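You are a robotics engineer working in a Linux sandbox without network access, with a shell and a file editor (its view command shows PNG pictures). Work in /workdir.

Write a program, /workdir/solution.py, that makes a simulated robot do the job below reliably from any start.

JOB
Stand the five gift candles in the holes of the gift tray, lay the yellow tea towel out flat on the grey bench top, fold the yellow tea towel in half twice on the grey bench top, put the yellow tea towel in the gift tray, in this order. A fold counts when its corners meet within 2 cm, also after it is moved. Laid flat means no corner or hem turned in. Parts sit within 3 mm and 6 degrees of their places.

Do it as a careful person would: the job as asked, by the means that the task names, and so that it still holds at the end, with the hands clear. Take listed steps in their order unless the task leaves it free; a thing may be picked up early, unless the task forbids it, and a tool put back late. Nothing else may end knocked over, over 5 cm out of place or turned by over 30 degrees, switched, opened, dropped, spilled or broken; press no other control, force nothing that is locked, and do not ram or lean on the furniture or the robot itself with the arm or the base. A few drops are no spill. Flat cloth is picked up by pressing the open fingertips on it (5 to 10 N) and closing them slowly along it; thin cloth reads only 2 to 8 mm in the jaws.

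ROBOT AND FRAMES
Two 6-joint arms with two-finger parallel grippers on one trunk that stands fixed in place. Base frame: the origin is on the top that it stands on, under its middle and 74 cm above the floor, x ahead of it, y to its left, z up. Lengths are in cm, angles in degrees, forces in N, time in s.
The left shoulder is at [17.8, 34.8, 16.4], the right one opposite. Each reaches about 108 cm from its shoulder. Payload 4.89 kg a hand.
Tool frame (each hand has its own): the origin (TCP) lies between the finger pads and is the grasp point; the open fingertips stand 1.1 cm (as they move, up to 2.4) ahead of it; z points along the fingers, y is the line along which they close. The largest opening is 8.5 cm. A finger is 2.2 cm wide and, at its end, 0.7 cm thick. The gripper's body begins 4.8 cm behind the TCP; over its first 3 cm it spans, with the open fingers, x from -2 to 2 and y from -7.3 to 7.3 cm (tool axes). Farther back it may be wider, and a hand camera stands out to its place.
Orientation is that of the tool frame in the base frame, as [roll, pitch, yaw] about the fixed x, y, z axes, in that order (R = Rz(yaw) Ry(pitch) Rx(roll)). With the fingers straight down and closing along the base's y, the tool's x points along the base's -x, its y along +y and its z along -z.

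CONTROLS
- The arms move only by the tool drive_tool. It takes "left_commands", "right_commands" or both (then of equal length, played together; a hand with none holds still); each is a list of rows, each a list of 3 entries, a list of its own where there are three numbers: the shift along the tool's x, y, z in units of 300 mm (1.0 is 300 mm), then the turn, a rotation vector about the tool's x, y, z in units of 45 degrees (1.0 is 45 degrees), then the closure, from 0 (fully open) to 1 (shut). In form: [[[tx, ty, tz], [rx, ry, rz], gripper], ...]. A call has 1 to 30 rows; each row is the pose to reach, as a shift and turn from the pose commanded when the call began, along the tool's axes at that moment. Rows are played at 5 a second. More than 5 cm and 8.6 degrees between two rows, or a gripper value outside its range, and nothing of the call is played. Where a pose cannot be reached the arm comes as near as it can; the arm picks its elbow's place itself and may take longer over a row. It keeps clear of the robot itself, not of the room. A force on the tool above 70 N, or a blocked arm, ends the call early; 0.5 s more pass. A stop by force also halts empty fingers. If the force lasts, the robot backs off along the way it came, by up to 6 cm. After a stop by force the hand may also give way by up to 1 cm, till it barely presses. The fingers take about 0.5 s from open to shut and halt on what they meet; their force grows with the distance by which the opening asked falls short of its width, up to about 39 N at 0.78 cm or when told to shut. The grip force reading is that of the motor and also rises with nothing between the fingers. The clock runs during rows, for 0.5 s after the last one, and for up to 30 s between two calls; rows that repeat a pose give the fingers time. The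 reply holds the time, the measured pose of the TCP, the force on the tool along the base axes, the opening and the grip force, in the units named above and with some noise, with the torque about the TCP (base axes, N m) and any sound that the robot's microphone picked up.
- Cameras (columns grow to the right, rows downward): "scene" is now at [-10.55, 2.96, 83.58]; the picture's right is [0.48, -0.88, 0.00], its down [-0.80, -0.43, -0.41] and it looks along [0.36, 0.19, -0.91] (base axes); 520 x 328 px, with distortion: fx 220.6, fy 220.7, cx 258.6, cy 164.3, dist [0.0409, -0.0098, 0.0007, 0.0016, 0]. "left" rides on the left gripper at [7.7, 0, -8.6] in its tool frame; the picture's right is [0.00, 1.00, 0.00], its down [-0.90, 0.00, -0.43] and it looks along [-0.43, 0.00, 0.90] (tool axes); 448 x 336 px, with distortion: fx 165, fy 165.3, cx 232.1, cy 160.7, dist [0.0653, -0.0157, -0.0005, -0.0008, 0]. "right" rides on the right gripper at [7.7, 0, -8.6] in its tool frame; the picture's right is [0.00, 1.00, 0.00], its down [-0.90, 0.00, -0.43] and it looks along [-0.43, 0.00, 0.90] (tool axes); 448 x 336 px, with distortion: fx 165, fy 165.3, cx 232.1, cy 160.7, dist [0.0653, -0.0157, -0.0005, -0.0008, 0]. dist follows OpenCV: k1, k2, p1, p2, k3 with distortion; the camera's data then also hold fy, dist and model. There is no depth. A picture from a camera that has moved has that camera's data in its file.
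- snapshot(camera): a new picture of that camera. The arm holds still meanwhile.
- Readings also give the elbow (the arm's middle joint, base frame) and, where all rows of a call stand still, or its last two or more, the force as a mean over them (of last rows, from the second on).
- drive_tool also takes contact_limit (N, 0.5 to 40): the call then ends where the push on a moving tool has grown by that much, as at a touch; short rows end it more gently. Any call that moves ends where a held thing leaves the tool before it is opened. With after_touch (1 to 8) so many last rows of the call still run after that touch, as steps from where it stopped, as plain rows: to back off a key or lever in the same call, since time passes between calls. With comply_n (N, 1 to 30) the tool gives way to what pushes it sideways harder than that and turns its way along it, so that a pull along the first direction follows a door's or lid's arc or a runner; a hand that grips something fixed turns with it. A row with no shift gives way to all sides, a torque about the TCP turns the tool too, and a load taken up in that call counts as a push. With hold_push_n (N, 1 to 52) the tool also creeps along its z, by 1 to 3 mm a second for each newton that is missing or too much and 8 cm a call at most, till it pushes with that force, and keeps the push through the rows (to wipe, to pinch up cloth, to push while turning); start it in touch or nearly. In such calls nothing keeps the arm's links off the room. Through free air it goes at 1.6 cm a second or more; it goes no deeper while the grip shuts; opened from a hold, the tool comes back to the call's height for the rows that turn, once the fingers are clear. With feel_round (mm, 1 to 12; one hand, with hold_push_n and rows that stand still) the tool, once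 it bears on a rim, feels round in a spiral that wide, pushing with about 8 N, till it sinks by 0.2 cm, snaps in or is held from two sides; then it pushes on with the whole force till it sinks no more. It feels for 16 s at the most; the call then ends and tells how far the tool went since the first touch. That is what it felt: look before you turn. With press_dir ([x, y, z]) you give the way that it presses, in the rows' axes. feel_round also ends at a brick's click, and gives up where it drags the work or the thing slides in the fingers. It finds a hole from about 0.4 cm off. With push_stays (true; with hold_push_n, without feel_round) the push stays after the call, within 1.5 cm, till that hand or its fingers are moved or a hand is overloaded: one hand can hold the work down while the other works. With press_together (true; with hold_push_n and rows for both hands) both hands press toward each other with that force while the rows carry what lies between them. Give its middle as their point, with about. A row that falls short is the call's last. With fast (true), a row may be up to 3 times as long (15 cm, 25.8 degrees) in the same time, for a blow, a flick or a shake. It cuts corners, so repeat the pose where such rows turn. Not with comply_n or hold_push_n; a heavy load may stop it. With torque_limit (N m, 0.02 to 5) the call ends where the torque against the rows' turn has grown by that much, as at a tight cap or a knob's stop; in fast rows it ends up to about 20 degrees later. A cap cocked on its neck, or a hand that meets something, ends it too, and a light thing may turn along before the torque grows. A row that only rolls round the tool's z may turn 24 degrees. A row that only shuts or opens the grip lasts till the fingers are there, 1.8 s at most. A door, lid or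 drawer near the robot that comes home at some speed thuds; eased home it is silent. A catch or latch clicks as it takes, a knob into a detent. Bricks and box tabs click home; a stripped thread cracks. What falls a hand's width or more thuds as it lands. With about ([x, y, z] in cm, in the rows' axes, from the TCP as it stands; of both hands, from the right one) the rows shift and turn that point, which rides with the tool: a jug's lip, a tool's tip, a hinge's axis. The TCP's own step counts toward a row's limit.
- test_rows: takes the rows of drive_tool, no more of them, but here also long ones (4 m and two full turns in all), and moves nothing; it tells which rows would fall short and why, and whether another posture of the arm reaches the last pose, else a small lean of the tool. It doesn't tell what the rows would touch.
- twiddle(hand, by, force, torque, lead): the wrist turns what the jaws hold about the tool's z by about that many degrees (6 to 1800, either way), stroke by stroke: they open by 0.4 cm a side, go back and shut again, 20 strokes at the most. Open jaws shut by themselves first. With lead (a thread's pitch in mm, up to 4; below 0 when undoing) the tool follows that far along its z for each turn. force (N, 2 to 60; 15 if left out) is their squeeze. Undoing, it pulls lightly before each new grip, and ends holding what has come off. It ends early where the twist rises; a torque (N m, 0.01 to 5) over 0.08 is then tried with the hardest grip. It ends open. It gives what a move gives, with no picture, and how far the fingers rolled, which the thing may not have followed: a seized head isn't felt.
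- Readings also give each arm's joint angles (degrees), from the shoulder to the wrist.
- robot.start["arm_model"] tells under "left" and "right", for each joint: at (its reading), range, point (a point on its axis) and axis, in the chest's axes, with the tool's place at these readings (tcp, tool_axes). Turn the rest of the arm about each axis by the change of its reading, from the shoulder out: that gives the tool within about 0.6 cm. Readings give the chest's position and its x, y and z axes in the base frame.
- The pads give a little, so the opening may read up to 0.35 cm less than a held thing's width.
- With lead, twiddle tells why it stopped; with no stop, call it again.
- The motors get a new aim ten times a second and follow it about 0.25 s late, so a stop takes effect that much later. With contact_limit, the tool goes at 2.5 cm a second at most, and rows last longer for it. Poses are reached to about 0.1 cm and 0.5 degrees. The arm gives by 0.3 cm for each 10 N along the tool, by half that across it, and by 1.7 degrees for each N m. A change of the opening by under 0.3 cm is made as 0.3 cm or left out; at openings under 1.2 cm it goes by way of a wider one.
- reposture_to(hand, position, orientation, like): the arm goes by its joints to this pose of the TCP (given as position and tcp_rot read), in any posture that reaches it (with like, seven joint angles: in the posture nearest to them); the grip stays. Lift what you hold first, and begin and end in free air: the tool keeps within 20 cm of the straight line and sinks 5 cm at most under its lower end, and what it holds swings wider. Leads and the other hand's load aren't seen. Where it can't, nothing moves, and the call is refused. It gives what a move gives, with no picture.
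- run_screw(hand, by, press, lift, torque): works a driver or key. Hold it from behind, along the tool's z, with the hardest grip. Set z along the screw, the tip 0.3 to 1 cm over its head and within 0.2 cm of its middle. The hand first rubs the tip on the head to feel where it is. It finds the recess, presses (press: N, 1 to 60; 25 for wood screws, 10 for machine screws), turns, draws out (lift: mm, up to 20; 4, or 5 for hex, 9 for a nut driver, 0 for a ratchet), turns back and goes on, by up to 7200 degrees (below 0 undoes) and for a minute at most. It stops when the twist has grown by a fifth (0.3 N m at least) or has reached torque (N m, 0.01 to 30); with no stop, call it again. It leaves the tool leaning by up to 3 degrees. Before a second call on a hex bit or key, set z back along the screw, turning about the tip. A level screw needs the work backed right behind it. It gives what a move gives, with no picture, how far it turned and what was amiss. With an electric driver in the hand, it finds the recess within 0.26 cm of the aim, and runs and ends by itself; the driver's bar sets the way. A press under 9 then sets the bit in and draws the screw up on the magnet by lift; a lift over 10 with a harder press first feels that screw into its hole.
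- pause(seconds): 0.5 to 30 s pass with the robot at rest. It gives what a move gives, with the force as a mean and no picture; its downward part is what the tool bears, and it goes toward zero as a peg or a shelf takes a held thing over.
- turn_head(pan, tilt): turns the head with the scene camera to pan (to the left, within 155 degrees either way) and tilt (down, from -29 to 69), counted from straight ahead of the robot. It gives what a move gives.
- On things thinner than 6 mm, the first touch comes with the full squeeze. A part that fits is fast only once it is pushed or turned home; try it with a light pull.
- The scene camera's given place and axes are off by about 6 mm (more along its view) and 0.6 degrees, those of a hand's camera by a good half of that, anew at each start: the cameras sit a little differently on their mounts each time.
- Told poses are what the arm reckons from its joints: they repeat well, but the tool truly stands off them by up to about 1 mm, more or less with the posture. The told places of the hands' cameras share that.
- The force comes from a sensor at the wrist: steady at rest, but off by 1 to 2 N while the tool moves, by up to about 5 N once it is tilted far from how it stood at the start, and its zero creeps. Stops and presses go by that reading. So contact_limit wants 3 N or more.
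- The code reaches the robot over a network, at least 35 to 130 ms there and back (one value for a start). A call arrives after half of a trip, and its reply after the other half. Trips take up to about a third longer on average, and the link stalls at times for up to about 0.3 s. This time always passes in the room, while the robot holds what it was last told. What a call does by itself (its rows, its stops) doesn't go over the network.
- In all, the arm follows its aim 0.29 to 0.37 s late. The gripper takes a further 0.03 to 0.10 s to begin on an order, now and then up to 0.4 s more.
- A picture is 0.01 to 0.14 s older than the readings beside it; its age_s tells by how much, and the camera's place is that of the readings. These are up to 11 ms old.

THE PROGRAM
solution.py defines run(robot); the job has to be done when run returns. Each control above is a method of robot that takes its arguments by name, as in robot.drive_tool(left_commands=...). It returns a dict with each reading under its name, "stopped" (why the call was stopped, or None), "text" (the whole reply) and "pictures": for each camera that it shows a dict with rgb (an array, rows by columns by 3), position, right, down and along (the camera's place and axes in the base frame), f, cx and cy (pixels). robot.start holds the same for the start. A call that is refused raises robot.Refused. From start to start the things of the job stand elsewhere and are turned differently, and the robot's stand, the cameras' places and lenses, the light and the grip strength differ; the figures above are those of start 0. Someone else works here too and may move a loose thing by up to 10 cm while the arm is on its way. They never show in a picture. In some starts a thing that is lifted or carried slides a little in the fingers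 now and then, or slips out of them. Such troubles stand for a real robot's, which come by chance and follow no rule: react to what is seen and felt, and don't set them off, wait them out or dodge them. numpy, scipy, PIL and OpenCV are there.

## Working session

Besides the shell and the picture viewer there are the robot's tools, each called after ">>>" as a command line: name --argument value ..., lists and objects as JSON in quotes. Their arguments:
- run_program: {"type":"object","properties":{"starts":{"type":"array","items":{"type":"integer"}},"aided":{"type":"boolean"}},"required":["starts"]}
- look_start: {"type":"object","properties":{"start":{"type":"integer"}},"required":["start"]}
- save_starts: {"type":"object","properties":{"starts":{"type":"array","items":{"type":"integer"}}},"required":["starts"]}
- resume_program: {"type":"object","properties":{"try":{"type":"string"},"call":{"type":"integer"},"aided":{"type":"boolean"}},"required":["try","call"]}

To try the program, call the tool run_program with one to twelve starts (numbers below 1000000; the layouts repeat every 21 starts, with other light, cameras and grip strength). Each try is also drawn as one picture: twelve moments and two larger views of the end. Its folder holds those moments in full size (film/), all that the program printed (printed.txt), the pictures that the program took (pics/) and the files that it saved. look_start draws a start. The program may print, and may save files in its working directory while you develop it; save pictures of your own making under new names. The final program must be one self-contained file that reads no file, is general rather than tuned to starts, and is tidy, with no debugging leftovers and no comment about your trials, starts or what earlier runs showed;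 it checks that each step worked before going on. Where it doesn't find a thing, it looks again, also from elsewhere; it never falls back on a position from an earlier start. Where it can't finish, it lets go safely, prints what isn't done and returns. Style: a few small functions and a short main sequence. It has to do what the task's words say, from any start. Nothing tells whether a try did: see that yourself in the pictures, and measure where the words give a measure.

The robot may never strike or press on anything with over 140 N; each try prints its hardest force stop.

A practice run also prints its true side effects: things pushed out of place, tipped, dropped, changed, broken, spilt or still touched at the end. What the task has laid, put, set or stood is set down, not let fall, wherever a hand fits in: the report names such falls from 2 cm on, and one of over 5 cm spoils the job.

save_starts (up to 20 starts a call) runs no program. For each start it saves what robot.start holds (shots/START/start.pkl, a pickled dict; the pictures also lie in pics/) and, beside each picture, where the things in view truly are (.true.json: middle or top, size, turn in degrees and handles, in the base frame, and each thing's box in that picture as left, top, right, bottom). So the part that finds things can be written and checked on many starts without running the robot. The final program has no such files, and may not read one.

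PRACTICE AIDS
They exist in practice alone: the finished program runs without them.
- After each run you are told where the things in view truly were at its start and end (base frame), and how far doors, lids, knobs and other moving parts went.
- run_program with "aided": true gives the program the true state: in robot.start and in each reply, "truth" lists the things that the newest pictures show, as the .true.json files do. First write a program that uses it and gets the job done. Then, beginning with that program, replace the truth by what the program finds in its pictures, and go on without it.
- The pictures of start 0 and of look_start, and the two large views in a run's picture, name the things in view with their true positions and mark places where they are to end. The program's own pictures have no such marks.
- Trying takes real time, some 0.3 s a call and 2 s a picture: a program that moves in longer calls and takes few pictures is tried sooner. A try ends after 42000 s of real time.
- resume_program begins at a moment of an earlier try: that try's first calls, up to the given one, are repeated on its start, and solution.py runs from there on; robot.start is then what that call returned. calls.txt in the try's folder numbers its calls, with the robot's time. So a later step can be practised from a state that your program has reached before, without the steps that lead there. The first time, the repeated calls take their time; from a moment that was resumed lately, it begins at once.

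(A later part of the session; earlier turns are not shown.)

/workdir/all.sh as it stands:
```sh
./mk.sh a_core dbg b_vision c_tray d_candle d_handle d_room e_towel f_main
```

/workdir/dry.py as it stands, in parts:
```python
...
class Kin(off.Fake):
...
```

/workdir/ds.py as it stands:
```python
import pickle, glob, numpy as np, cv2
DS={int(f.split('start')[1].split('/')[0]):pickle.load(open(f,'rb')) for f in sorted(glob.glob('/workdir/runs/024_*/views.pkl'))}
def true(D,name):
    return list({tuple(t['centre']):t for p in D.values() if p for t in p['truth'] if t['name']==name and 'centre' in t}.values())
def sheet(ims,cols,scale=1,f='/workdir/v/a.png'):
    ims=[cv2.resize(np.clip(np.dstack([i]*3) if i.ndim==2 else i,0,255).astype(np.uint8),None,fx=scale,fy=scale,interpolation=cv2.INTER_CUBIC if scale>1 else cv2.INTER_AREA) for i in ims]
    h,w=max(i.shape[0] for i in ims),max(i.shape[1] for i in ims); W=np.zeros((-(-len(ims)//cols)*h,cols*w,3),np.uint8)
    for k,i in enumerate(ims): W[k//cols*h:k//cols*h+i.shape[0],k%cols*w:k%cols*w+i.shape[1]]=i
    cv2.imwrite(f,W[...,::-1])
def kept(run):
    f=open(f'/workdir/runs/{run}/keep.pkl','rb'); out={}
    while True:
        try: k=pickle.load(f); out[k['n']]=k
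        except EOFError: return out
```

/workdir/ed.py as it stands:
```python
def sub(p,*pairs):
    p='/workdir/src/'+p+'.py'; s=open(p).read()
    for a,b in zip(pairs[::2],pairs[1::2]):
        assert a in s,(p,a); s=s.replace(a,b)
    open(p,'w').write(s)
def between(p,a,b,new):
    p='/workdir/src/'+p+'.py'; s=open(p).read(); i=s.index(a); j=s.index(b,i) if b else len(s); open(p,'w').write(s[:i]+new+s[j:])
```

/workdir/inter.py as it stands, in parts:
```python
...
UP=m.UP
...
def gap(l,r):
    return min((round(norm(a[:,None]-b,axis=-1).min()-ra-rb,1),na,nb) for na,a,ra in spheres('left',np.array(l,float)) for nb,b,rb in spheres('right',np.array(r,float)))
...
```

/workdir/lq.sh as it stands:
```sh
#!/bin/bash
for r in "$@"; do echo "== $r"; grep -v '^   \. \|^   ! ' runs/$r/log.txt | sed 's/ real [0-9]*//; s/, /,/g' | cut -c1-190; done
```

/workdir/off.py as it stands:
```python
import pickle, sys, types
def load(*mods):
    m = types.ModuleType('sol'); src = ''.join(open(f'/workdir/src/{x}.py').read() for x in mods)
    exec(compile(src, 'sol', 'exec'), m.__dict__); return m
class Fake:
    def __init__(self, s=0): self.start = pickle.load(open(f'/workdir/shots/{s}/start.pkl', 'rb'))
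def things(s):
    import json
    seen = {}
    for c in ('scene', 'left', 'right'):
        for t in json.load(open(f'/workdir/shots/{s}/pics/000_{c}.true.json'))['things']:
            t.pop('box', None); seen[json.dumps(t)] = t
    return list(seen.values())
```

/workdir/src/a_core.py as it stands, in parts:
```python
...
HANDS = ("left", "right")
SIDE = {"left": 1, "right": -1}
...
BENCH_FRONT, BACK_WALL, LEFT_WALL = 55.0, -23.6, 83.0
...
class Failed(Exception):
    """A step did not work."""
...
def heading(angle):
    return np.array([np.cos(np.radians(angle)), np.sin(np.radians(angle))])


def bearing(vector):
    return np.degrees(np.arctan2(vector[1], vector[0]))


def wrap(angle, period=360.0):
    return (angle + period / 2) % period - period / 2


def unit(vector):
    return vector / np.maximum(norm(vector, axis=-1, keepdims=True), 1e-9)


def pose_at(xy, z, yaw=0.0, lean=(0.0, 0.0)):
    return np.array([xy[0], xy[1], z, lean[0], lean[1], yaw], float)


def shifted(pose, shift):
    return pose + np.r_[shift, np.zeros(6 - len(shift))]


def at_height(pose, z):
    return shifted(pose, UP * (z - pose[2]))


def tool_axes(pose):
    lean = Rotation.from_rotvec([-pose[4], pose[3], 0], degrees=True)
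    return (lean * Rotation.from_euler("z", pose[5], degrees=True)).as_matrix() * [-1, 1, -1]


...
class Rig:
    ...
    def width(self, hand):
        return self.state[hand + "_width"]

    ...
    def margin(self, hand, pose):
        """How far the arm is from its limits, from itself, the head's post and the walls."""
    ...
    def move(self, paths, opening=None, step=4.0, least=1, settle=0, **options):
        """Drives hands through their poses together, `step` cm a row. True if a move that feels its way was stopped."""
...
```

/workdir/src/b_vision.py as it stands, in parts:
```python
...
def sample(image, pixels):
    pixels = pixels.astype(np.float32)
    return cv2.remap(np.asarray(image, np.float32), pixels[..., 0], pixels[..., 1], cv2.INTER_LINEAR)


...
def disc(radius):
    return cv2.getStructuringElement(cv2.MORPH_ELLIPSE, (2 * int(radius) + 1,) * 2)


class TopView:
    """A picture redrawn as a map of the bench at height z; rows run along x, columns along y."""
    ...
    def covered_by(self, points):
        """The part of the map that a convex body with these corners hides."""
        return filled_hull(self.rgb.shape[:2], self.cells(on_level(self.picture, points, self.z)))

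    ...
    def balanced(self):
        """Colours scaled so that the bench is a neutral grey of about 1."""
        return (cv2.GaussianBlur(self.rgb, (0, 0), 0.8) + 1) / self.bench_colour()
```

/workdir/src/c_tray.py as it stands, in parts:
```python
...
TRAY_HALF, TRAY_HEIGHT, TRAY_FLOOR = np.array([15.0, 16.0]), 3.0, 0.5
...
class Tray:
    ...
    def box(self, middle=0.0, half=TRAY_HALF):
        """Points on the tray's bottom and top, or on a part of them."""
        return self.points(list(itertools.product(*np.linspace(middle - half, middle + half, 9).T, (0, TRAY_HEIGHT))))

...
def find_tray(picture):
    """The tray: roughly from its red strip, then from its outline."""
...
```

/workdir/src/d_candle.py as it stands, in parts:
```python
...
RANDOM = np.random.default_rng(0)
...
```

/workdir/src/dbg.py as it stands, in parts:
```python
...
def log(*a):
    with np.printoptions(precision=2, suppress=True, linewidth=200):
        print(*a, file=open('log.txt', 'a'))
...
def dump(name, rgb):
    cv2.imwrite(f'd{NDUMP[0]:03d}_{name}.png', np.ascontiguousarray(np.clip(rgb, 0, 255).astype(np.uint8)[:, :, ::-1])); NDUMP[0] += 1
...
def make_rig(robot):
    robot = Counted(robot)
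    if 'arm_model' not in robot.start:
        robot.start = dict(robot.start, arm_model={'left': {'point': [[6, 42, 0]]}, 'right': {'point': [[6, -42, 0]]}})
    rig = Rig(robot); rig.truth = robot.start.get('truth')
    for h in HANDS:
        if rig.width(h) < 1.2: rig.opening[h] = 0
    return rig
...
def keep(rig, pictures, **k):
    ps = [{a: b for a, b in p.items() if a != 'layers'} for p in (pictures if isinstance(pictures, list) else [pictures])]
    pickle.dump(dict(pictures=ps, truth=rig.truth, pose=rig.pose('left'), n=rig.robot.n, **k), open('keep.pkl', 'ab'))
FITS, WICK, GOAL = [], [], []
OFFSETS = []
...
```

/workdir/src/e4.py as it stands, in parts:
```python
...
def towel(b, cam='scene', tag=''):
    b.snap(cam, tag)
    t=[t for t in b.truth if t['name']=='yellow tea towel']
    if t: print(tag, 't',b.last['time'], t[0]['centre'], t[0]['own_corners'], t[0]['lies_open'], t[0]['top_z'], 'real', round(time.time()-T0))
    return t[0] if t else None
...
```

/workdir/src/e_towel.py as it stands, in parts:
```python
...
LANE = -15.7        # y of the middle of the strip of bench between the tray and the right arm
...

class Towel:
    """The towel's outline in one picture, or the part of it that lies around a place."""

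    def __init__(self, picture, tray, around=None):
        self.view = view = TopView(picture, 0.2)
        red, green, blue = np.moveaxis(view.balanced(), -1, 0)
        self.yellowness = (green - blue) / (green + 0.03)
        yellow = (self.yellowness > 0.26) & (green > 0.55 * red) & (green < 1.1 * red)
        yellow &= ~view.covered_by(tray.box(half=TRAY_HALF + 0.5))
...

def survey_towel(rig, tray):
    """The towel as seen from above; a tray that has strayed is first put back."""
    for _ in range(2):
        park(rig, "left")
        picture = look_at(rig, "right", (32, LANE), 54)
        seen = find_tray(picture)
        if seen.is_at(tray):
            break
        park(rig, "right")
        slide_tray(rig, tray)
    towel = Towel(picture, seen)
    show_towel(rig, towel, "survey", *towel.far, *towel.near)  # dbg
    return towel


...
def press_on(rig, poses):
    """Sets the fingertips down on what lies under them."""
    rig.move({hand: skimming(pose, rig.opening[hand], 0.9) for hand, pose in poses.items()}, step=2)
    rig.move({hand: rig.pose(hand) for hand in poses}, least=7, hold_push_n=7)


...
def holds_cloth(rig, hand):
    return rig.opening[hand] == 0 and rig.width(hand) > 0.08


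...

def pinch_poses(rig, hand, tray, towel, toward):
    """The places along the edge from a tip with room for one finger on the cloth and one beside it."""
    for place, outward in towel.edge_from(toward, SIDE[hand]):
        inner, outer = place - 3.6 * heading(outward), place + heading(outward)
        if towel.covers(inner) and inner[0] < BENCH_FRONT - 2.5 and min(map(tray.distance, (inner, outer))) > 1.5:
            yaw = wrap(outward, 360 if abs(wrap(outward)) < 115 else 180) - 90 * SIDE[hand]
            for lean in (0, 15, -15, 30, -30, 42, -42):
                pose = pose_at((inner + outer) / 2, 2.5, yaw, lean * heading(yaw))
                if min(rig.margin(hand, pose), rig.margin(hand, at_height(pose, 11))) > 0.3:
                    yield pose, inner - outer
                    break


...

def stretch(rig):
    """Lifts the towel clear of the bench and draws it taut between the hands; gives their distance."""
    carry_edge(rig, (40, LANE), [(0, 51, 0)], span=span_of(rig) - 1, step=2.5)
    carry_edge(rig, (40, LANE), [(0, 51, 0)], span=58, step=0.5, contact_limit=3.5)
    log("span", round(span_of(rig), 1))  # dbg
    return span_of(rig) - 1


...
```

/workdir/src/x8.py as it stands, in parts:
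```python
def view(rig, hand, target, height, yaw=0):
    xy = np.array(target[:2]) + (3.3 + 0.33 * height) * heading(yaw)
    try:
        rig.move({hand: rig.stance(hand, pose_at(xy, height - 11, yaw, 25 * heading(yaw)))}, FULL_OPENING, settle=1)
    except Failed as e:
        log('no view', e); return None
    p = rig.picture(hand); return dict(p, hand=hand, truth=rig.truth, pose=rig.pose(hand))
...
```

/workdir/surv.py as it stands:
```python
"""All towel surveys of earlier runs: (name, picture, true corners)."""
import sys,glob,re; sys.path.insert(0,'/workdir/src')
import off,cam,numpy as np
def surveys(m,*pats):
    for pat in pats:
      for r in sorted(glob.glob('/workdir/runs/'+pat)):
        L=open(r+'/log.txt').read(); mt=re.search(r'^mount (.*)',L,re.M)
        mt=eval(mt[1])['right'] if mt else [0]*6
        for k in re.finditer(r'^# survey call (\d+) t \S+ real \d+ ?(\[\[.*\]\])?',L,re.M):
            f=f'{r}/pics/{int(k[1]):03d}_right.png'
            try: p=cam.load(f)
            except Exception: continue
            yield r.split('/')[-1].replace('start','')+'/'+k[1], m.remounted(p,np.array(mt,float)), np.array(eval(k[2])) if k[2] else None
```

View /workdir/v/a.png

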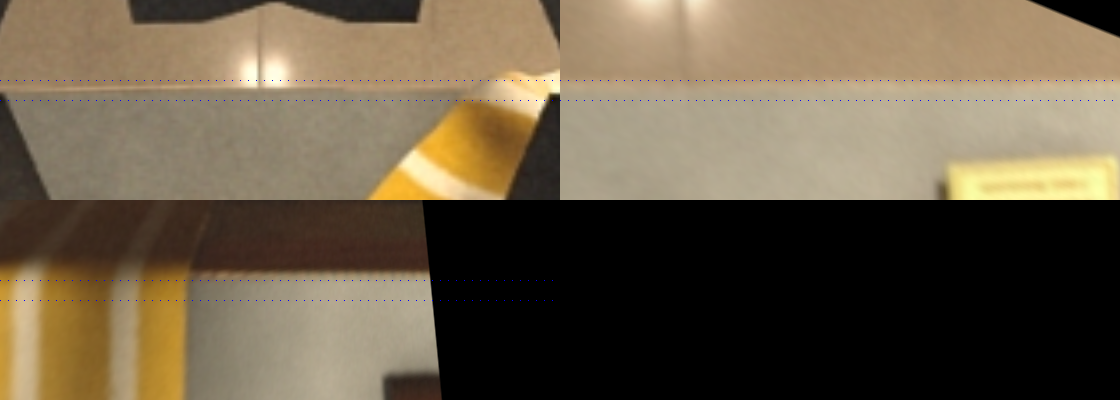

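```bash
cd /workdir; cp src/e_towel.py src/old_towel4.py; python3 - <<'E'
from ed import *
between('e_towel','class Towel:','def survey_towel','''def local_mean(values, where, reach):
    total, weight = (cv2.GaussianBlur(np.float32(layer), (0, 0), reach * TopView.SCALE) for layer in (values * where, where))
    return total / (weight + 1e-6)


def cloth_in(view, allowed):
    """The largest patch of yellow and of the white stripes beside it."""
    red, green, blue = np.moveaxis(view.balanced(), -1, 0)
    yellow = allowed & (blue < 0.72 * green - 0.01) & (green > 0.55 * red) & (green < 1.1 * red)
    yellow = ndimage.binary_opening(yellow, disc(2))
    away = ndimage.distance_transform_edt(~yellow) / view.SCALE
    ground = allowed & (away > 2.5) & (green > 0.35) & (green < 1.35)
    white = (away < 2) & (blue > 1.22 * local_mean(blue, ground, 3)) | (away < 0.9)
    white &= allowed & (red > (local_mean(red, ground, 3) + local_mean(red, yellow, 1.5)) / 2)
    cloth = cv2.morphologyEx(np.uint8(yellow | white), cv2.MORPH_CLOSE, disc(view.SCALE))
    labels, count = ndimage.label(cloth)
    sizes = ndimage.sum(yellow, labels, range(1, count + 1))
    if count == 0 or sizes.max() < 5 * view.SCALE ** 2:
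        raise Failed("the towel is not in view")
    return ndimage.binary_fill_holes(labels == 1 + sizes.argmax())


class Towel:
    """The towel's outline in one picture, or the part of it that lies around a place."""

    def __init__(self, picture, tray, around=None):
        self.view = view = TopView(picture, 0.2)
        allowed = ~view.covered_by(tray.box(half=TRAY_HALF + 0.5))
        allowed &= (view.xy[..., 0] < BENCH_FRONT + 12) & (view.xy[..., 1] > LANE - 27)
        if around is not None:
            allowed &= norm(view.xy - around, axis=-1) < 9
        self.mask = cloth_in(view, allowed)
        self.area, self.middle = self.mask.sum() / view.SCALE ** 2, view.xy[self.mask].mean(0)
        cells = cv2.findContours(np.uint8(self.mask), cv2.RETR_EXTERNAL, cv2.CHAIN_APPROX_NONE)[0][0][:, 0]
        self.outline = view.xy[cells[:, 1], cells[:, 0]]
        slope = np.tensordot([1, 1j], np.gradient(np.log(view.balanced()) @ [0, 1, -1]), 1)
        self.grain = -slope ** 2 * (ndimage.distance_transform_edt(self.mask) > view.SCALE)
        stripes = np.angle(self.grain.sum(), deg=True) / 2
        self.lengthwise, self.skew = abs(stripes) < 45, wrap(stripes, 90)
        self.far, self.near = (np.array([self.corner(self.skew + a), self.corner(self.skew - a)]) for a in (45, 135))

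    def tip(self, toward):
        """The point of the outline that lies farthest toward a bearing."""
        return self.outline[np.argmax(self.outline @ heading(toward))]

    def corner(self, toward):
        """The square corner that points toward a bearing."""
        near = self.outline[norm(self.outline - self.tip(toward), axis=1) < 3.5]
        return sum(np.quantile(near @ heading(a), 0.85) * heading(a) for a in (toward - 45, toward + 45))

    def misfit(self, length, width):
        """How far the outline is from a whole rectangle of this length along x and this width."""
        sides = [*(norm(self.far - self.near, axis=1) - length),
                 *(norm(np.diff([self.far, self.near], axis=1), axis=2)[:, 0] - width)]
        blunt = [norm(self.outline - corner, axis=1).min() for corner in (*self.far, *self.near)]
        log("misfit", np.array(sides), np.array(blunt), round((self.area - length * width) / (length + width), 2))  # dbg
        return np.abs([*sides, *blunt, (self.area - length * width) / (length + width)]).max()

    def covers(self, xy):
        return sample(self.mask, self.view.cells(xy)[None, None]).item() > 0.5

    def edge_from(self, tip, sense):
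        """Points of the outline 1 cm apart, going round from a tip; sense 1 is clockwise."""
        points = np.roll(self.outline[::-sense], -norm(self.outline[::-sense] - tip, axis=1).argmin(), axis=0)[::3]
        way = np.r_[0, np.cumsum(norm(np.diff(points, axis=0), axis=1))]
        return np.transpose([np.interp(range(40), way, values) for values in points.T])

    def stripes_at(self, xy):
        """The bearing of the stripes around a place, and how nearly parallel they are there."""
        grain = self.grain[norm(self.view.xy - xy, axis=-1) < 8]
        return np.angle(grain.sum(), deg=True) / 2, abs(grain.sum()) / (abs(grain).sum() + 1e-9)

    def hemmed(self, tip):
        """How much a tip is like one of the towel's own corners, with straight hems along and across the stripes."""
        stripes, parallel = self.stripes_at(tip)
        legs = np.array([[bearing(edge[b] - edge[a]) for a, b in ((1, 5), (4, 10))]
                         for edge in (self.edge_from(tip, 1), self.edge_from(tip, -1))]) + [[0], [90]]
        errors = np.r_[wrap(legs - legs[0, 0] + wrap(legs[0, 0] - stripes, 90)).ravel(), 80 * (1 - parallel)]
        return 1 / (1 + np.mean(errors ** 2) / 7 ** 2)


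''')
E
cat > tv.py <<'E'
from surv import *
import cv2,pickle
from ds import sheet
m=off.load('a_core','dbg','b_vision','c_tray','e_towel'); out=[]; m.log=lambda *a: out.append(a)
np.set_printoptions(precision=1,suppress=True,linewidth=200)
try: TR=pickle.load(open('/tmp/trays.pkl','rb'))
except Exception: TR={}
def towels(*pats,keep=lambda n,c:True):
    for n,p,c in surveys(m,*pats):
        if c is None or not keep(n,c): continue
        if n not in TR:
            try: t=m.find_tray(p); TR[n]=(t.middle,t.yaw)
            except m.Failed: TR[n]=None
        if TR[n] is None: continue
        try: yield n,m.Towel(p,m.Tray(*TR[n])),c,m.Tray(*TR[n])
        except m.Failed: print('no towel',n)
    pickle.dump(TR,open('/tmp/trays.pkl','wb'))
def draw(n,t,c,marks=()):
    v=t.view; im=v.rgb.copy(); P=lambda p:tuple(np.round(v.cells(np.array(p))).astype(int).tolist())
    cv2.polylines(im,[np.round(v.cells(t.outline)).astype(np.int32)],True,(0,0,255),1)
    for q in c: cv2.circle(im,P(q),3,(0,255,0),1)
    im=np.ascontiguousarray(im[350:55:-1,400:130:-1]); Q=lambda p:(400-P(p)[0],350-P(p)[1])
    for p,s in marks: cv2.drawMarker(im,Q(p),(255,0,0),0,7); cv2.putText(im,s,Q(p),0,0.55,(255,0,255),2)
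    cv2.putText(im,n,(2,12),0,0.45,(0,255,255)); return im
E
python3 - <<'E'
from tv import *
S=[(n,c) for n,p,c in surveys(m,'03*') if c is not None]; print(len(S))
C=np.concatenate([c for n,c in S]); C=C[(C[:,0]<18)&(C[:,1]<-30)]
print(sorted(set(map(tuple,C[C[:,2]>0.4].tolist())),key=lambda p:-p[1])[:24]); print(sorted(set(map(tuple,C[C[:,2]<=0.4].tolist())),key=lambda p:p[1])[:24])
def flat(n,c):
    d=np.linalg.norm(c-np.roll(c,1,0),axis=1); return d.sum()>163 and c[:,0].max()<55.8
ims=[]
for n,t,c,tr in towels('03*',keep=flat):
    out.clear(); f=t.misfit(49.3,34.3); cs=np.r_[t.far,t.near]; e=np.array([q-c[np.argmin(np.linalg.norm(c[:,:2]-q,axis=1)),:2] for q in cs])
    print(n,np.linalg.norm(c-np.roll(c,1,0),axis=1),c[:,2].max(),*out[0][1:],e.ravel()); ims.append(draw(n,t,c))
sheet(ims[::2][:12],6,1)
E
```

```text
34
[(17.5, -31.1, 1.3), (9.1, -32.0, 0.9), (6.5, -32.7, 1.3), (8.2, -33.1, 1.3), (8.1, -33.2, 1.4)]
[(6.5, -33.2, 0.1), (7.8, -33.2, 0.1), (8.3, -33.0, 0.1), (6.9, -32.5, 0.1), (17.9, -31.2, 0.1), (11.4, -30.4, 0.1)]
036_58/412 [48.8 34.1 49.3 33.8] 0.2 [-0.1 -0.1 -0.3 -1.1] [0.3 0.2 0.2 0.7] -0.03 [-0.4  0.7  0.5  0.8 -0.3 -0.6  0.1 -0. ]
```

View /workdir/v/a.png

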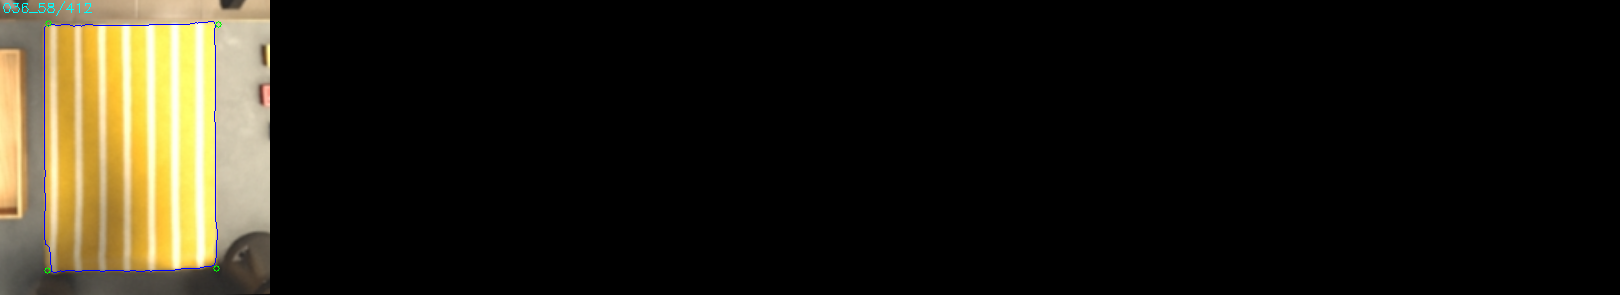

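```bash
cd /workdir; for r in 036_start58 032_start1; do grep -c snapshot runs/$r/calls.txt; ls runs/$r/pics/*.png | wc -l; done; python3 - <<'E'
s=open('surv.py').read()
s=s.replace("        for k in re.finditer","        F=dict(zip([int(l.split()[0]) for l in open(r+'/calls.txt') if 'snapshot' in l],sorted((f for f in glob.glob(r+'/pics/*.png') if '/000_' not in f),key=lambda f:int(f.split('/')[-1].split('_')[0]))))\n        for k in re.finditer").replace("f=f'{r}/pics/{int(k[1]):03d}_right.png'","f=F.get(int(k[1]),'')\n            if 'right' not in f: continue")
open('surv.py','w').write(s)
E
time python3 - <<'E'
from tv import *
print(len(list(surveys(m,'032*','036*'))))
def flat(n,c):
    d=np.linalg.norm(c-np.roll(c,1,0),axis=1); return d.sum()>163 and c[:,0].max()<56 and c[:,2].min()>-1
ims=[]; last=None
for n,t,c,tr in towels('032*','036*',keep=flat):
    if last is not None and abs(c-last).max()<.2: continue
    last=c
    out.clear(); f=t.misfit(49.3,34.3); cs=np.r_[t.far,t.near]; e=np.array([q-c[np.argmin(np.linalg.norm(c[:,:2]-q,axis=1)),:2] for q in cs])
    print(n,np.linalg.norm(c-np.roll(c,1,0),axis=1),c[:,2].max(),*out[0][1:],e.ravel()); ims.append(draw(n,t,c))
sheet(ims[:12],6,1)
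E
```

```text
171
174
61
64
244
032_0/112 [49.3 34.1 49.  34.3] 0.3 [-0.3 -0.1 -0.3  0.1] [0.4 0.  1.  0.4] 0.01 [ 0.1  0.  -0.1  0.1  0.1 -0.   0.  -0.1]
032_0/120 [49.2 34.  49.  34.3] 0.3 [-0.5 -0.3 -0.5  0.1] [0.6 0.2 0.4 0.4] 0.11 [-0.   0.  -0.2  0.2  0.2 -0.   0.  -0.1]
032_1/168 [49.3 33.9 49.2 34.6] 0.1 [-0.3  0.1 -1.7 -0.1] [0.4 0.2 0.2 0.6] -0.6 [-0.1 -0.2  0.   1.1  0.2 -0.4 -0.2 -0. ]
032_9/256 [49.4 34.3 49.2 34. ] 0.5 [-0.1  0.5 -0.1  0.1] [0.4 0.3 1.  0.8] 0.09 [-0.1  0.1  0.2  0.2 -0.1  0.1 -0.2 -0.3]
036_46/243 [49.1 34.  49.4 34.1] 1.1 [-0.3  0.5 -0.5  0.3] [0.4 0.2 0.5 0.4] -0.15 [ 0.   0.1 -0.1  0.3  0.4  0.1 -0.8 -0.4]
036_47/232 [49.1 34.  49.1 34.4] 1.3 [-0.   1.3 -0.1  0.6] [0.6 0.4 0.4 0.3] 0.41 [ 0.3  0.   0.2 -0.2  0.1 -0.  -1.3 -0.5]
036_58/357 [48.9 34.1 49.3 33.7] 0.2 [-0.1 -0.3 -0.1 -1.3] [0.3 0.2 0.3 0.6] -0.1 [-0.2  0.1  0.   0.  -0.1 -0.6 -0.1  0.1]
036_58/401 [48.9 34.1 49.3 33.9] 0.2 [ 0.3 -0.3 -0.3 -1.3] [0.4 0.  0.3 0.7] -0.04 [ 0.1  0.1 -0.1  0.2 -0.2 -0.8 -0.2  0.1]
036_58/409 [48.8 34.1 49.3 33.8] 0.2 [ 0.1 -0.3 -0.3 -1.5] [0.4 0.3 0.2 0.6] -0.1 [ 0.   0.1  0.1  0.2 -0.1 -0.8 -0.1  0.2]
036_58/445 [48.9 34.1 49.3 33.9] 0.2 [-0.1 -0.3 -0.3 -1.3] [0.4 0.3 0.2 0.6] -0.08 [-0.2  0.1  0.   0.2 -0.1 -0.8 -0.1  0.1]
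036_58/489 [48.8 34.1 49.3 33.9] 0.2 [ 0.1 -0.5 -0.3 -1.3] [0.4 0.2 0.2 0.7] -0.12 [ 0.   0.1 -0.1  0.2 -0.1 -0.9 -0.1  0. ]
036_58/599 [49.  34.1 49.2 33.5] 0.1 [ 0.3 -0.5 -0.3 -1. ] [0.3 0.2 0.3 0.7] -0.06 [ 0.2  0.  -0.   0.1 -0.2 -0.9  0.1 -0.8]
036_58/607 [49.  34.  49.2 33.3] 0.1 [ 0.1 -0.6 -0.1 -0.7] [0.4 0.2 0.6 0.7] -0.12 [-0.   0.2 -0.   0.  -0.2 -0.6  0.3 -0.9]
real	0m14.430s
user	0m14.807s
sys	0m0.510s
```

View /workdir/v/a.png

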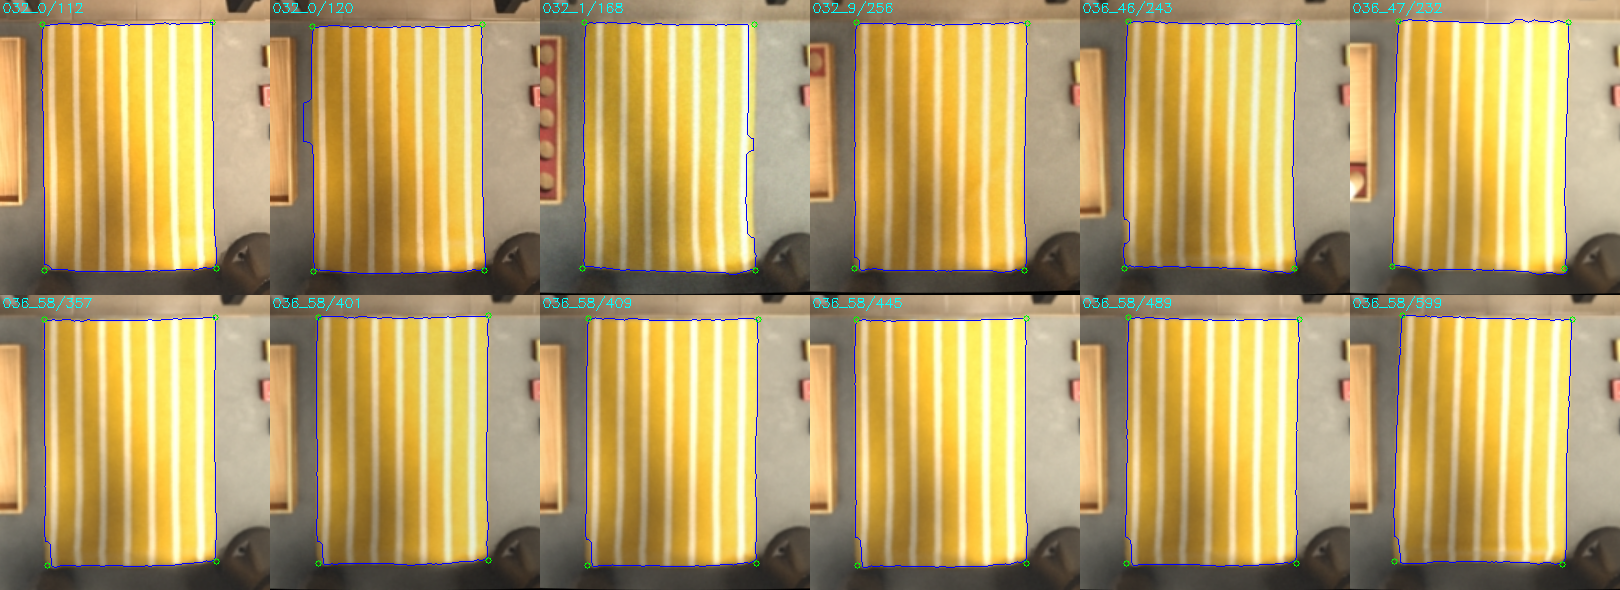

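```bash
cd /workdir; python3 - <<'E'
from ed import *
sub('e_towel','''    ground = allowed & (away > 2.5) & (green > 0.35) & (green < 1.35)
    white = (away < 2) & (blue > 1.22 * local_mean(blue, ground, 3)) | (away < 0.9)
    white &= allowed & (red > (local_mean(red, ground, 3) + local_mean(red, yellow, 1.5)) / 2)
    cloth = cv2.morphologyEx(np.uint8(yellow | white), cv2.MORPH_CLOSE, disc(view.SCALE))
''','''    ground = allowed & (away > 2.7) & (green > 0.35) & (green < 1.35)
    beside = allowed & (away < np.where(view.xy[..., 0] < BENCH_FRONT, 2.7, 0.5))
    bright = red > 0.6 * local_mean(red, ground, 2) + 0.4 * local_mean(red, yellow, 1.5)
    cloth = cv2.morphologyEx(np.uint8(yellow | beside & bright), cv2.MORPH_CLOSE, disc(view.SCALE))
''','TRAY_HALF + 0.5))\n        allowed','TRAY_HALF + 0.9))\n        allowed')
E
time python3 - <<'E'
from tv import *
last=None; Q=[]; ims=[]
for n,t,c,tr in towels('032*','036*'):
    if last is not None and abs(c-last).max()<.2: continue
    last=c; d=np.linalg.norm(c-np.roll(c,1,0),axis=1)
    if d.sum()>163 and c[:,0].max()<56 and c[:,2].min()>-1:
        out.clear(); f=t.misfit(49.3,34.3); cs=np.r_[t.far,t.near]; e=np.array([q-c[np.argmin(np.linalg.norm(c[:,:2]-q,axis=1)),:2] for q in cs])
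        print(n,*out[0][1:],e.ravel())
    elif d.sum()<160 and c[:,2].min()>-1 and d.min()>4:
        tips=[]
        for a in range(0,360,15):
            p=t.tip(a)
            if all(np.linalg.norm(p-q)>2.5 for q in tips): tips.append(p)
        hs=[max(t.hemmed(t.tip(a)) for a in range(0,360,15) if np.linalg.norm(t.tip(a)-p)<=2.5) for p in tips]
        Q+=[(h,np.linalg.norm(c[:,:2]-p,axis=1).min()) for p,h in zip(tips,hs)]
        ims.append(draw(n,t,c,[(p,f'{h*10:.0f}') for p,h in zip(tips,hs) if h>.1]))
Q=np.array(Q)
for a,b in ((0,.05),(.05,.1),(.1,.2),(.2,.3),(.3,.5),(.5,.7),(.7,1)):
    s=Q[(Q[:,0]>=a)&(Q[:,0]<b)]; print(a,b,len(s),(s[:,1]<2.5).mean().round(2))
print(len(ims)); sheet(ims[1::3][:28],7,0.85)
E
```

```text
032_0/112 [-0.3 -0.1 -0.1  0.3] [0.4 0.  0.3 0.6] 0.57 [ 0.1  0.2 -0.1  0.1  0.1 -0.   0.  -0.3]
032_0/120 [-0.3 -0.3 -0.1  0.1] [0.6 0.2 0.4 0.5] 0.48 [-0.   0.2 -0.2  0.  -0.  -0.   0.  -0.1]
032_1/168 [-0.1 -0.1 -0.5  0.5] [0.6 0.2 0.4 0.8] 0.48 [-0.1  0.  -0.2  0.1  0.  -0.2 -0.2 -0.4]
032_9/256 [0.1 0.5 0.1 0.5] [0.4 0.4 0.9 1. ] 0.26 [-0.1  0.1  0.2 -0.  -0.3  0.3 -0.2 -0.5]
036_46/243 [-0.1  0.5 -0.1  0.5] [0.4 0.2 0.6 0.5] 0.3 [-0.   0.3 -0.1  0.1  0.2  0.3 -0.9 -0.4]
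036_47/232 [ 0.1  1.1 -0.1  0.8] [0.5 0.2 0.3 0.4] 0.64 [ 0.4  0.  -0.  -0.2  0.1 -0.  -1.3 -0.7]
036_58/357 [ 0.1 -0.3  0.1 -0.1] [0.3 0.3 0.8 0.7] 0.22 [-0.2  0.3  0.   0.  -0.3  0.4 -0.1 -0.1]
036_58/401 [ 0.3 -0.1 -0.1 -0.1] [0.3 0.2 0.7 0.8] 0.15 [ 0.1  0.1  0.1 -0.  -0.2  0.2 -0.2 -0.1]
036_58/409 [ 0.3 -0.1 -0.1 -0.3] [0.4 0.3 0.9 0.8] 0.09 [ 0.   0.1  0.1 -0.  -0.3  0.2 -0.3  0. ]
036_58/445 [ 0.1 -0.3  0.1  0.1] [0.4 0.3 0.8 0.7] 0.1 [-0.2  0.3  0.   0.  -0.3  0.4 -0.1 -0.1]
036_58/489 [ 0.1 -0.3  0.1  0.1] [0.4 0.2 0.8 1. ] 0.06 [-0.2  0.3 -0.1 -0.  -0.3  0.3 -0.3 -0.2]
036_58/599 [ 0.3 -0.5 -0.1  0.3] [0.2 0.2 0.7 0.7] 0.1 [ 0.1  0.2 -0.   0.1 -0.2  0.3  0.1 -0.8]
036_58/607 [ 0.1 -0.6  1.5  0.5] [0.4 1.5 0.9 0.9] 0.07 [-0.   0.2 -0.1 -1.6 -0.2  0.4  0.3 -1.1]
0 0.05 358 0.13
0.05 0.1 116 0.32
0.1 0.2 71 0.42
0.2 0.3 38 0.74
0.3 0.5 35 0.46
0.5 0.7 29 0.66
0.7 1 108 0.81
99
real	1m30.021s
user	1m48.410s
sys	0m0.914s
```

View /workdir/v/a.png

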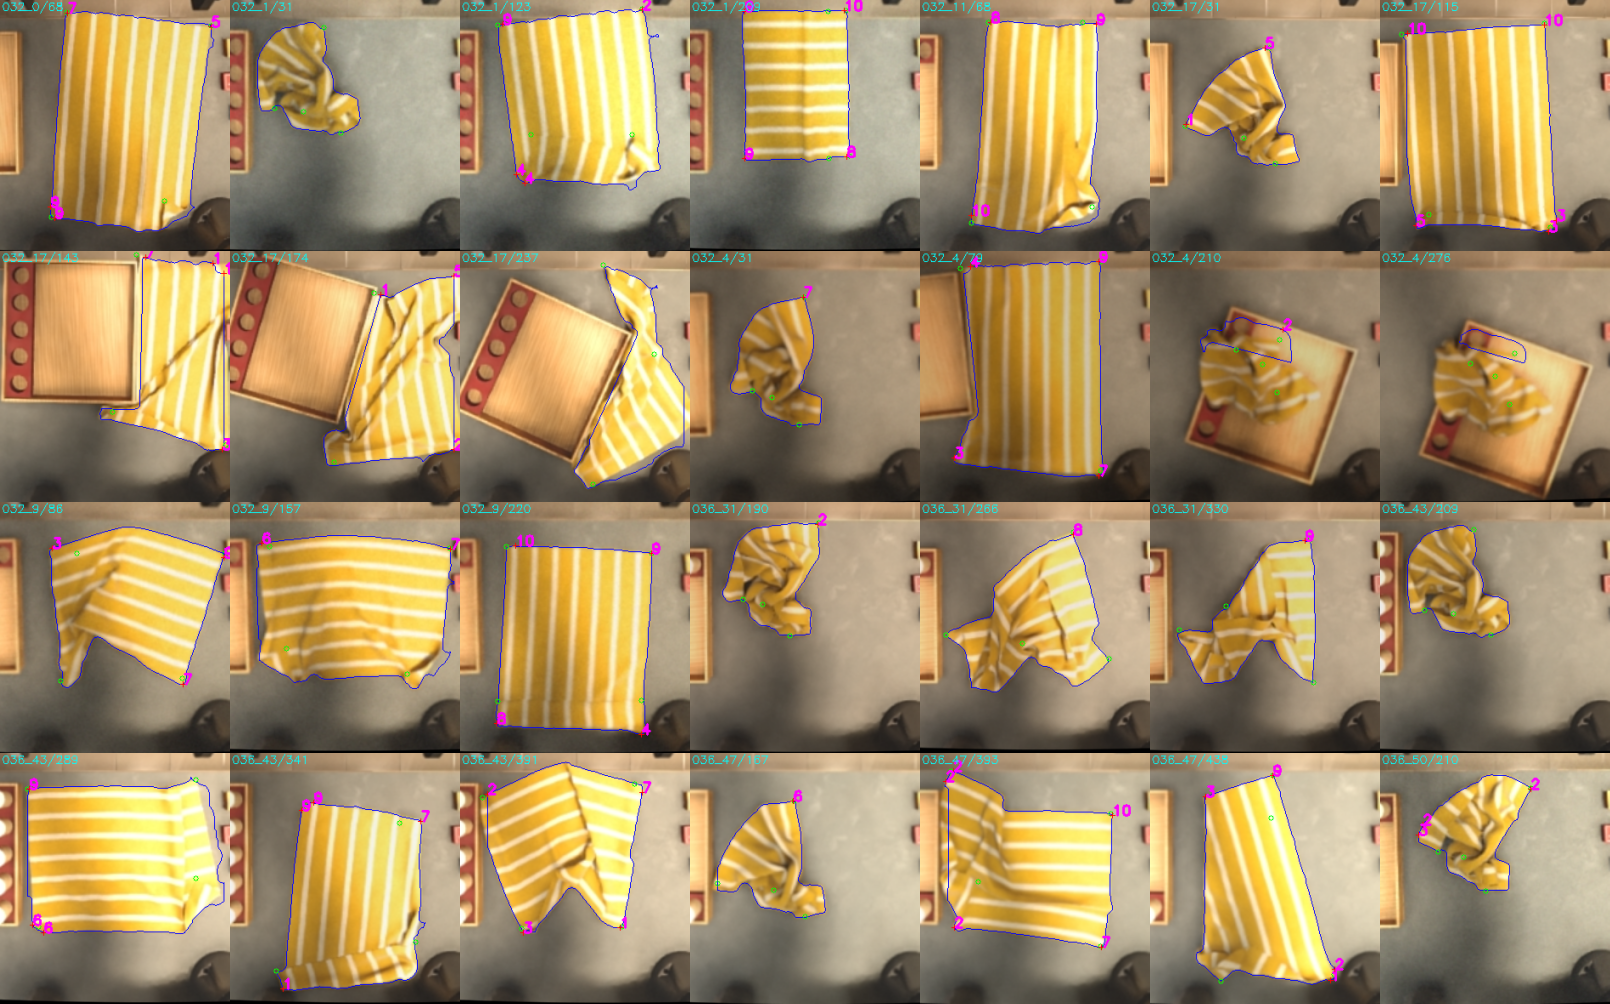

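```bash
cd /workdir; for r in 032_start0 033_start0 034_start0 035_start0; do echo "== $r"; sed -n '/^def fold/,/^def put/p' runs/$r/solution.py | grep -v '"""\|dbg\|^$\|^def' | sed -n '2,20p' | grep "arc\|radius\|held" | cut -c1-170; grep -A4 "STAGE fold1" runs/$r/log.txt >/dev/null; ./lq.sh $r | awk '/STAGE fold1/{f=1} f&&/survey|misfit/{print; n++} n>1{exit}'; done; for r in 032_start1 032_start9 032_start11; do ./lq.sh $r | awk '/STAGE fold1/{f=1} f&&/survey|misfit/{print; n++} n>1{exit}'; done
```

```text
== 032_start0
    free, radius = length - held, length / 2 - held - 0.6
    arc = [(*(radius * heading(angle) - (length / 2, -0.2)), pitch)
    for steps in arc[:3], [*arc[3:], (-held - 1, 1.4, 50)]:
# survey call 152 t 349.9 [[56.9,-33.0,0.6],[55.8,1.0,0.5],[58.1,0.8,-1.6],[58.2,-33.0,-1.4]] 0.48 2.5
misfit [-1.57 -1.19  0.04  0.21] [0.89 0.75 0.54 0.45] -1.04
== 033_start0
    free, radius = length - held, length / 2 - held - 0.6
    arc = [(*(radius * heading(angle) - (length / 2, -0.2)), pitch)
    carry_edge(rig, hem, arc[:3], ahead, step=1.2)
    carry_edge(rig, hem, [*arc[3:], (-held - 1, 1.4, 50)], ahead, step=1.2)
== 034_start0
    held, radius = length - free, free - length / 2 - 0.6
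    arc = [(*(radius * heading(angle) - (length / 2, -0.2)), pitch)
    carry_edge(rig, hem, arc[:3], ahead, step=1.2)
    carry_edge(rig, hem, [*arc[3:], (-held - 1, 1.4, 50)], ahead, step=1.2)
# survey call 35 t 354.5 [[48.2,-32.7,0.4],[47.1,0.8,0.4],[46.9,0.7,0.1],[47.2,-33.3,0.1]] 0.47 3.0
misfit [-1.65 -1.25  0.5   0.51] [0.85 0.9  0.57 0.29] -0.92
== 035_start0
    held, radius = length - free, free - length / 2 - 0.6
    arc = [(*(radius * heading(angle) - (length / 2, -0.2)), pitch)
    carry_edge(rig, hem, [(-length / 2 - 2.5, radius - 3.5, 10), *arc[:2]], ahead, step=1.2)
    carry_edge(rig, hem, [*arc[2:], (-held - 1, 1.4, 50)], ahead, step=1.2)
# survey call 35 t 354.7 [[49.0,-33.8,0.3],[50.3,0.1,0.3],[50.4,0.2,0.1],[48.7,-33.9,0.1]] 0.5 1.8
misfit [-0.33 -0.18  0.38  0.82] [0.75 0.55 0.35 0.34] -0.0
# survey call 200 t 480.9 [[55.4,1.6,0.1],[55.2,-32.8,0.3],[56.8,-32.9,-3.3],[57.2,1.3,-3.2]] 0.46 1.7
misfit [-3.19 -3.4  -0.19  0.21] [0.72 0.57 0.58 0.58] -2.04
# survey call 288 t 690.3 [[55.1,-33.0,0.7],[55.3,1.3,0.4],[57.2,0.9,-3.1],[57.0,-32.7,-3.3]] 0.46 2.0
misfit [-3.43 -3.18  0.21  0.44] [0.55 0.46 0.58 0.44] -1.87
# survey call 158 t 384.3 [[55.0,-34.8,0.5],[56.9,-0.5,0.2],[58.6,-0.5,-1.2],[56.4,-34.5,-1.7]] 0.47 2.2
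misfit [-1.77 -3.38  0.08  1.  ] [0.71 0.46 0.29 0.45] -1.41
```

```bash
cd /workdir; python3 - <<'E'
import sys,os; sys.path.insert(0,'/workdir'); os.chdir('/tmp')
from dry import *
m=off.load('a_core','dbg'); rig=m.make_rig(Kin()); rig.opening={h:4.6 for h in m.HANDS}
def ok(hand,xy,yaw):
    for lean in (0,15,-15,30,-30,42,-42):
        p=m.pose_at(xy,2.5,yaw,lean*m.heading(yaw))
        if min(rig.margin(hand,p),rig.margin(hand,m.at_height(p,11)))>.3: return f'{lean:3d}'
    return '  .'
for hand,yaws,xs in (('left',(-200,-180,-160,-90),(54,51,48,44)),('right',(-20,0,20,90),(30,25,21,17,12))):
    print(hand,yaws,'y=-2,-15,-22,-26,-29,-32,-35,-38')
    for x in xs: print(x,' | '.join(''.join(ok(hand,(x,y),a) for y in (-2,-15,-22,-26,-29,-32,-35,-38)) for a in yaws))
E
```

```text
left (-200, -180, -160, -90) y=-2,-15,-22,-26,-29,-32,-35,-38
54   .  0  0  0  0  0 15 15 |   0  0  0  0  0  0 15 30 |   0  0  0  0  0  0 30  . |   0  0  0  0  0  0-15-15
51   0  0  0  0  0  0 15 15 |   0  0  0  0  0  0 15 15 |   0  0  0  0  0  0 15  . |   0  0  0  0  0  0-15-15
48   0  0  0  0  0  0  0 15 |   0  0  0  0  0  0  0 15 |   0  0  0  0  0  0  0 42 |   0  0  0  0  0  0  0-15
44   0  0  0  0  0  0  0 15 |   0  0  0  0  0  0  0 15 |   0  0  0  0  0  0  0 15 |   0  0  0  0  0  0  0-15
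right (-20, 0, 20, 90) y=-2,-15,-22,-26,-29,-32,-35,-38
30   0  0  0  0  0 15 15 15 |   0  0  0  0  0 15 15 15 |   0  0  0  0  0 15 15 15 |   0  0  0  0  0 15 15 30
25   0  0 15 15 15 30 30 30 |   0  0 15 15 15 15 30 30 |   0  0 15 15 15 15 30 30 |   0  0 15 30 30 42 42 42
21   0 15 30 30 42 42 42 42 |   0 15 30 30 30 30 30 42 |   0 15 30 30 30 30 30 30 |   0 15 30 42 42  .  .  .
17   0 30 42  .  .  .  .  . |   0 30 30 42 42  .  .  . |   0 15 30 30 42 42 42  . |   0 15 30 42  .  .  .  .
12  30 42  .  .  .  .  .  . |  30 30 42  .  .  .  .  . |  15 30 42 42  .  .  .  . | -30 30 42 42  .  .  .  .
```

```bash
cd /workdir; python3 - <<'E'
from ed import *
sub('e_towel','''ground = allowed & (away > 2.7) & (green > 0.35) & (green < 1.35)''','''ground = allowed & (away > 2.7) & (green > 0.35) & (abs(red - blue) < 0.3 * green)''',
'''    bright = red > 0.6 * local_mean(red, ground, 2) + 0.4 * local_mean(red, yellow, 1.5)''','''    bright = red > 0.55 * local_mean(red, ground, 1.5) + 0.45 * local_mean(red, yellow, 1.5)''',
'''        slope = np.tensordot([1, 1j], np.gradient(np.log(view.balanced()) @ [0, 1, -1]), 1)
''','''        self.yellowness = np.log(view.balanced()) @ [0, 1, -1]
        slope = np.tensordot([1, 1j], np.gradient(self.yellowness), 1)
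''')
between('e_towel','    def hemmed(','def survey_towel','''    def hems_from(self, tip):
        """The two edges that leave a tip, each with its worth as a hem to hang the towel from.

        At one of the towel's own corners they run straight along and across the stripes, with a white stripe
        just inside the first. Hung from a whole short hem the towel falls open; hung from a long one, a short one does.
        """
        stripes, parallel = self.stripes_at(tip)
        edges = np.array([self.edge_from(tip, sense) for sense in (1, -1)])
        legs = bearing((edges[:, [5, 10]] - edges[:, [1, 4]]).T) + (0, 90)
        errors = np.r_[wrap(legs - legs[0, 0] + wrap(legs[0, 0] - stripes, 90)).ravel(), 80 * (1 - parallel)]
        first_along = abs(wrap(legs[0, 0] - stripes, 180)) < 45
        long, short = edges if first_along else edges[::-1]
        bands = long[2:9] + np.multiply.outer([[1.4], [3.4]], unit(short[6] - short[1]))
        white, yellow = sample(self.yellowness, self.view.cells(bands)).mean(1)
        likely = (1 if white < 0.6 * yellow else 0.5) / (1 + np.mean(errors ** 2) / 50)
        return [(2 * likely, up_to_bend(long)[:25]), (likely * (3 if len(up_to_bend(short)) > 30 else 1), up_to_bend(short))]


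def up_to_bend(edge):
    bends = abs(wrap(bearing((edge[8:] - edge[5:-3]).T) - bearing((edge[5:-3] - edge[:-8]).T)))
    return edge[:6 + np.argmax(np.r_[bends[:29], 90] > 50)]


''')
between('e_towel','def pinch_poses','def stretch','''def pinches(rig, hand, tray, towel, edge, yaw):
    """The poses and strokes along an edge that leave room for one finger on the cloth and one beside it."""
    for place, onward in zip(edge[1:9], edge[6:]):
        outward = bearing(onward - place) + 90
        outward += 180 * towel.covers((place + onward) / 2 + 1.5 * heading(outward))
        inner, outer = place - 3.6 * heading(outward), place + heading(outward)
        if towel.covers(inner) and inner[0] < BENCH_FRONT - 1 and min(map(tray.distance, (inner, outer))) > 1.5:
            turned = yaw + wrap(outward + 90 - yaw, 180)
            for lean in (0, 15, -15, 30, -30, 42, -42):
                pose = pose_at((inner + outer) / 2, 2.5, turned, lean * heading(turned))
                if min(rig.margin(hand, pose), rig.margin(hand, at_height(pose, 11))) > 0.3:
                    yield pose, inner - outer
                    break


def arms_apart(rig, poses):
    """The least distance between the arms, as seen from above."""
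    lines = []
    for hand, pose in zip(HANDS, poses):
        joints = [pose[:2], pose[:2] - 24.2 * tool_axes(pose)[:2, 2], rig.base[hand][:2] - (0, 12 * SIDE[hand])]
        lines.append(np.linspace(joints[:2], joints[1:], 20).reshape(-1, 2))
    return norm(lines[0][:, None] - lines[1], axis=-1).min()


def choose_hem(rig, tray, towel):
    """The pinches for both hands on the most promising edge, and the hand that is at its corner."""
    tips = np.unique([towel.tip(toward) for toward in range(0, 360, 15)], axis=0)
    hems = [(worth * RANDOM.uniform(0.8, 1.2), edge) for tip in tips for worth, edge in towel.hems_from(tip)]
    for worth, edge in sorted(hems, key=lambda hem: -hem[0]):
        for at_corner in sorted(HANDS, key=lambda hand: SIDE[hand] * (edge[-1] - edge[0]) @ (0.2, 1)):
            ends = dict(zip(HANDS, (edge, edge[::-1])[::SIDE[at_corner]]))
            turn = wrap(bearing(ends["left"][0] - ends["right"][0]) - 90)
            plan = {hand: list(pinches(rig, hand, tray, towel, ends[hand], -SIDE[hand] * 90 + turn)) for hand in HANDS}
            if all(plan.values()) and abs(turn) < 115 and arms_apart(rig, [plan[hand][0][0] for hand in HANDS]) > 16:
                log("hem", round(worth, 2), len(edge), at_corner, round(turn)); HEM[:] = worth, edge  # dbg
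                return plan, at_corner
    raise Failed("no edge of the towel is within reach of both hands")


def pinch_edge(rig, hand, places):
    """Holds the cloth down with one finger and scoops its edge up with the other."""
    for pose, stroke in places[:5:2]:
        rig.move({hand: at_height(pose, 11)}, norm(stroke))
        press_on(rig, {hand: pose})
        rig.move({hand: shifted(rig.pose(hand), stroke / 2)}, 0, least=14, settle=2, hold_push_n=7)
        log("pinch", hand, rig.pose(hand), "->", rig.width(hand))  # dbg
        rig.move({hand: shifted(rig.pose(hand), 0.6 * UP)})
        if holds_cloth(rig, hand):
            return
    raise Failed(f"the {hand} hand can't get hold of the towel's edge")


''')
sub('dbg','FITS, WICK, GOAL = [], [], []','FITS, WICK, GOAL, HEM = [], [], [], []')
E
sed -i "s/'c_tray','e_towel'/'c_tray','d_candle','e_towel'/" tv.py
cat > /tmp/ch.py <<'E'
import sys,os; sys.path.insert(0,'/workdir')
from inter import gap,Kin
from tv import *
rig=m.make_rig(Kin()); last=None; ims=[]; import time
for n,t,c,tr in towels('032_start[019]','032_start11','036*'):
    if last is not None and abs(c-last).max()<.2: continue
    last=c; d=np.linalg.norm(c-np.roll(c,1,0),axis=1); far=np.linalg.norm(np.subtract(*t.far))
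    if d.sum()<160 and d.min()>4 and (t.tip(0)[0]<55.6 or t.tip(180)[0]<5.8) and not (t.lengthwise and t.area>1200 and -3.2<far-34.3<1.5):
        try: plan,h=m.choose_hem(rig,tr,t)
        except m.Failed: print(n,'none'); ims.append(draw(n,t,c)); continue
        g=gap(*[plan[k][0][0] for k in m.HANDS])
        if g[0]<5: print(n,g)
        ims.append(draw(n+f' {m.HEM[0]:.2f}',t,c,[(plan[k][0][0][:2],k[0].upper() if k==h else k[0]) for k in m.HANDS]))
print(len(ims)); sheet(ims[:63],9,0.7)
E
time python3 /tmp/ch.py
```

```text
036_43/209 none
54
real	0m38.827s
user	0m52.804s
sys	0m0.698s
```

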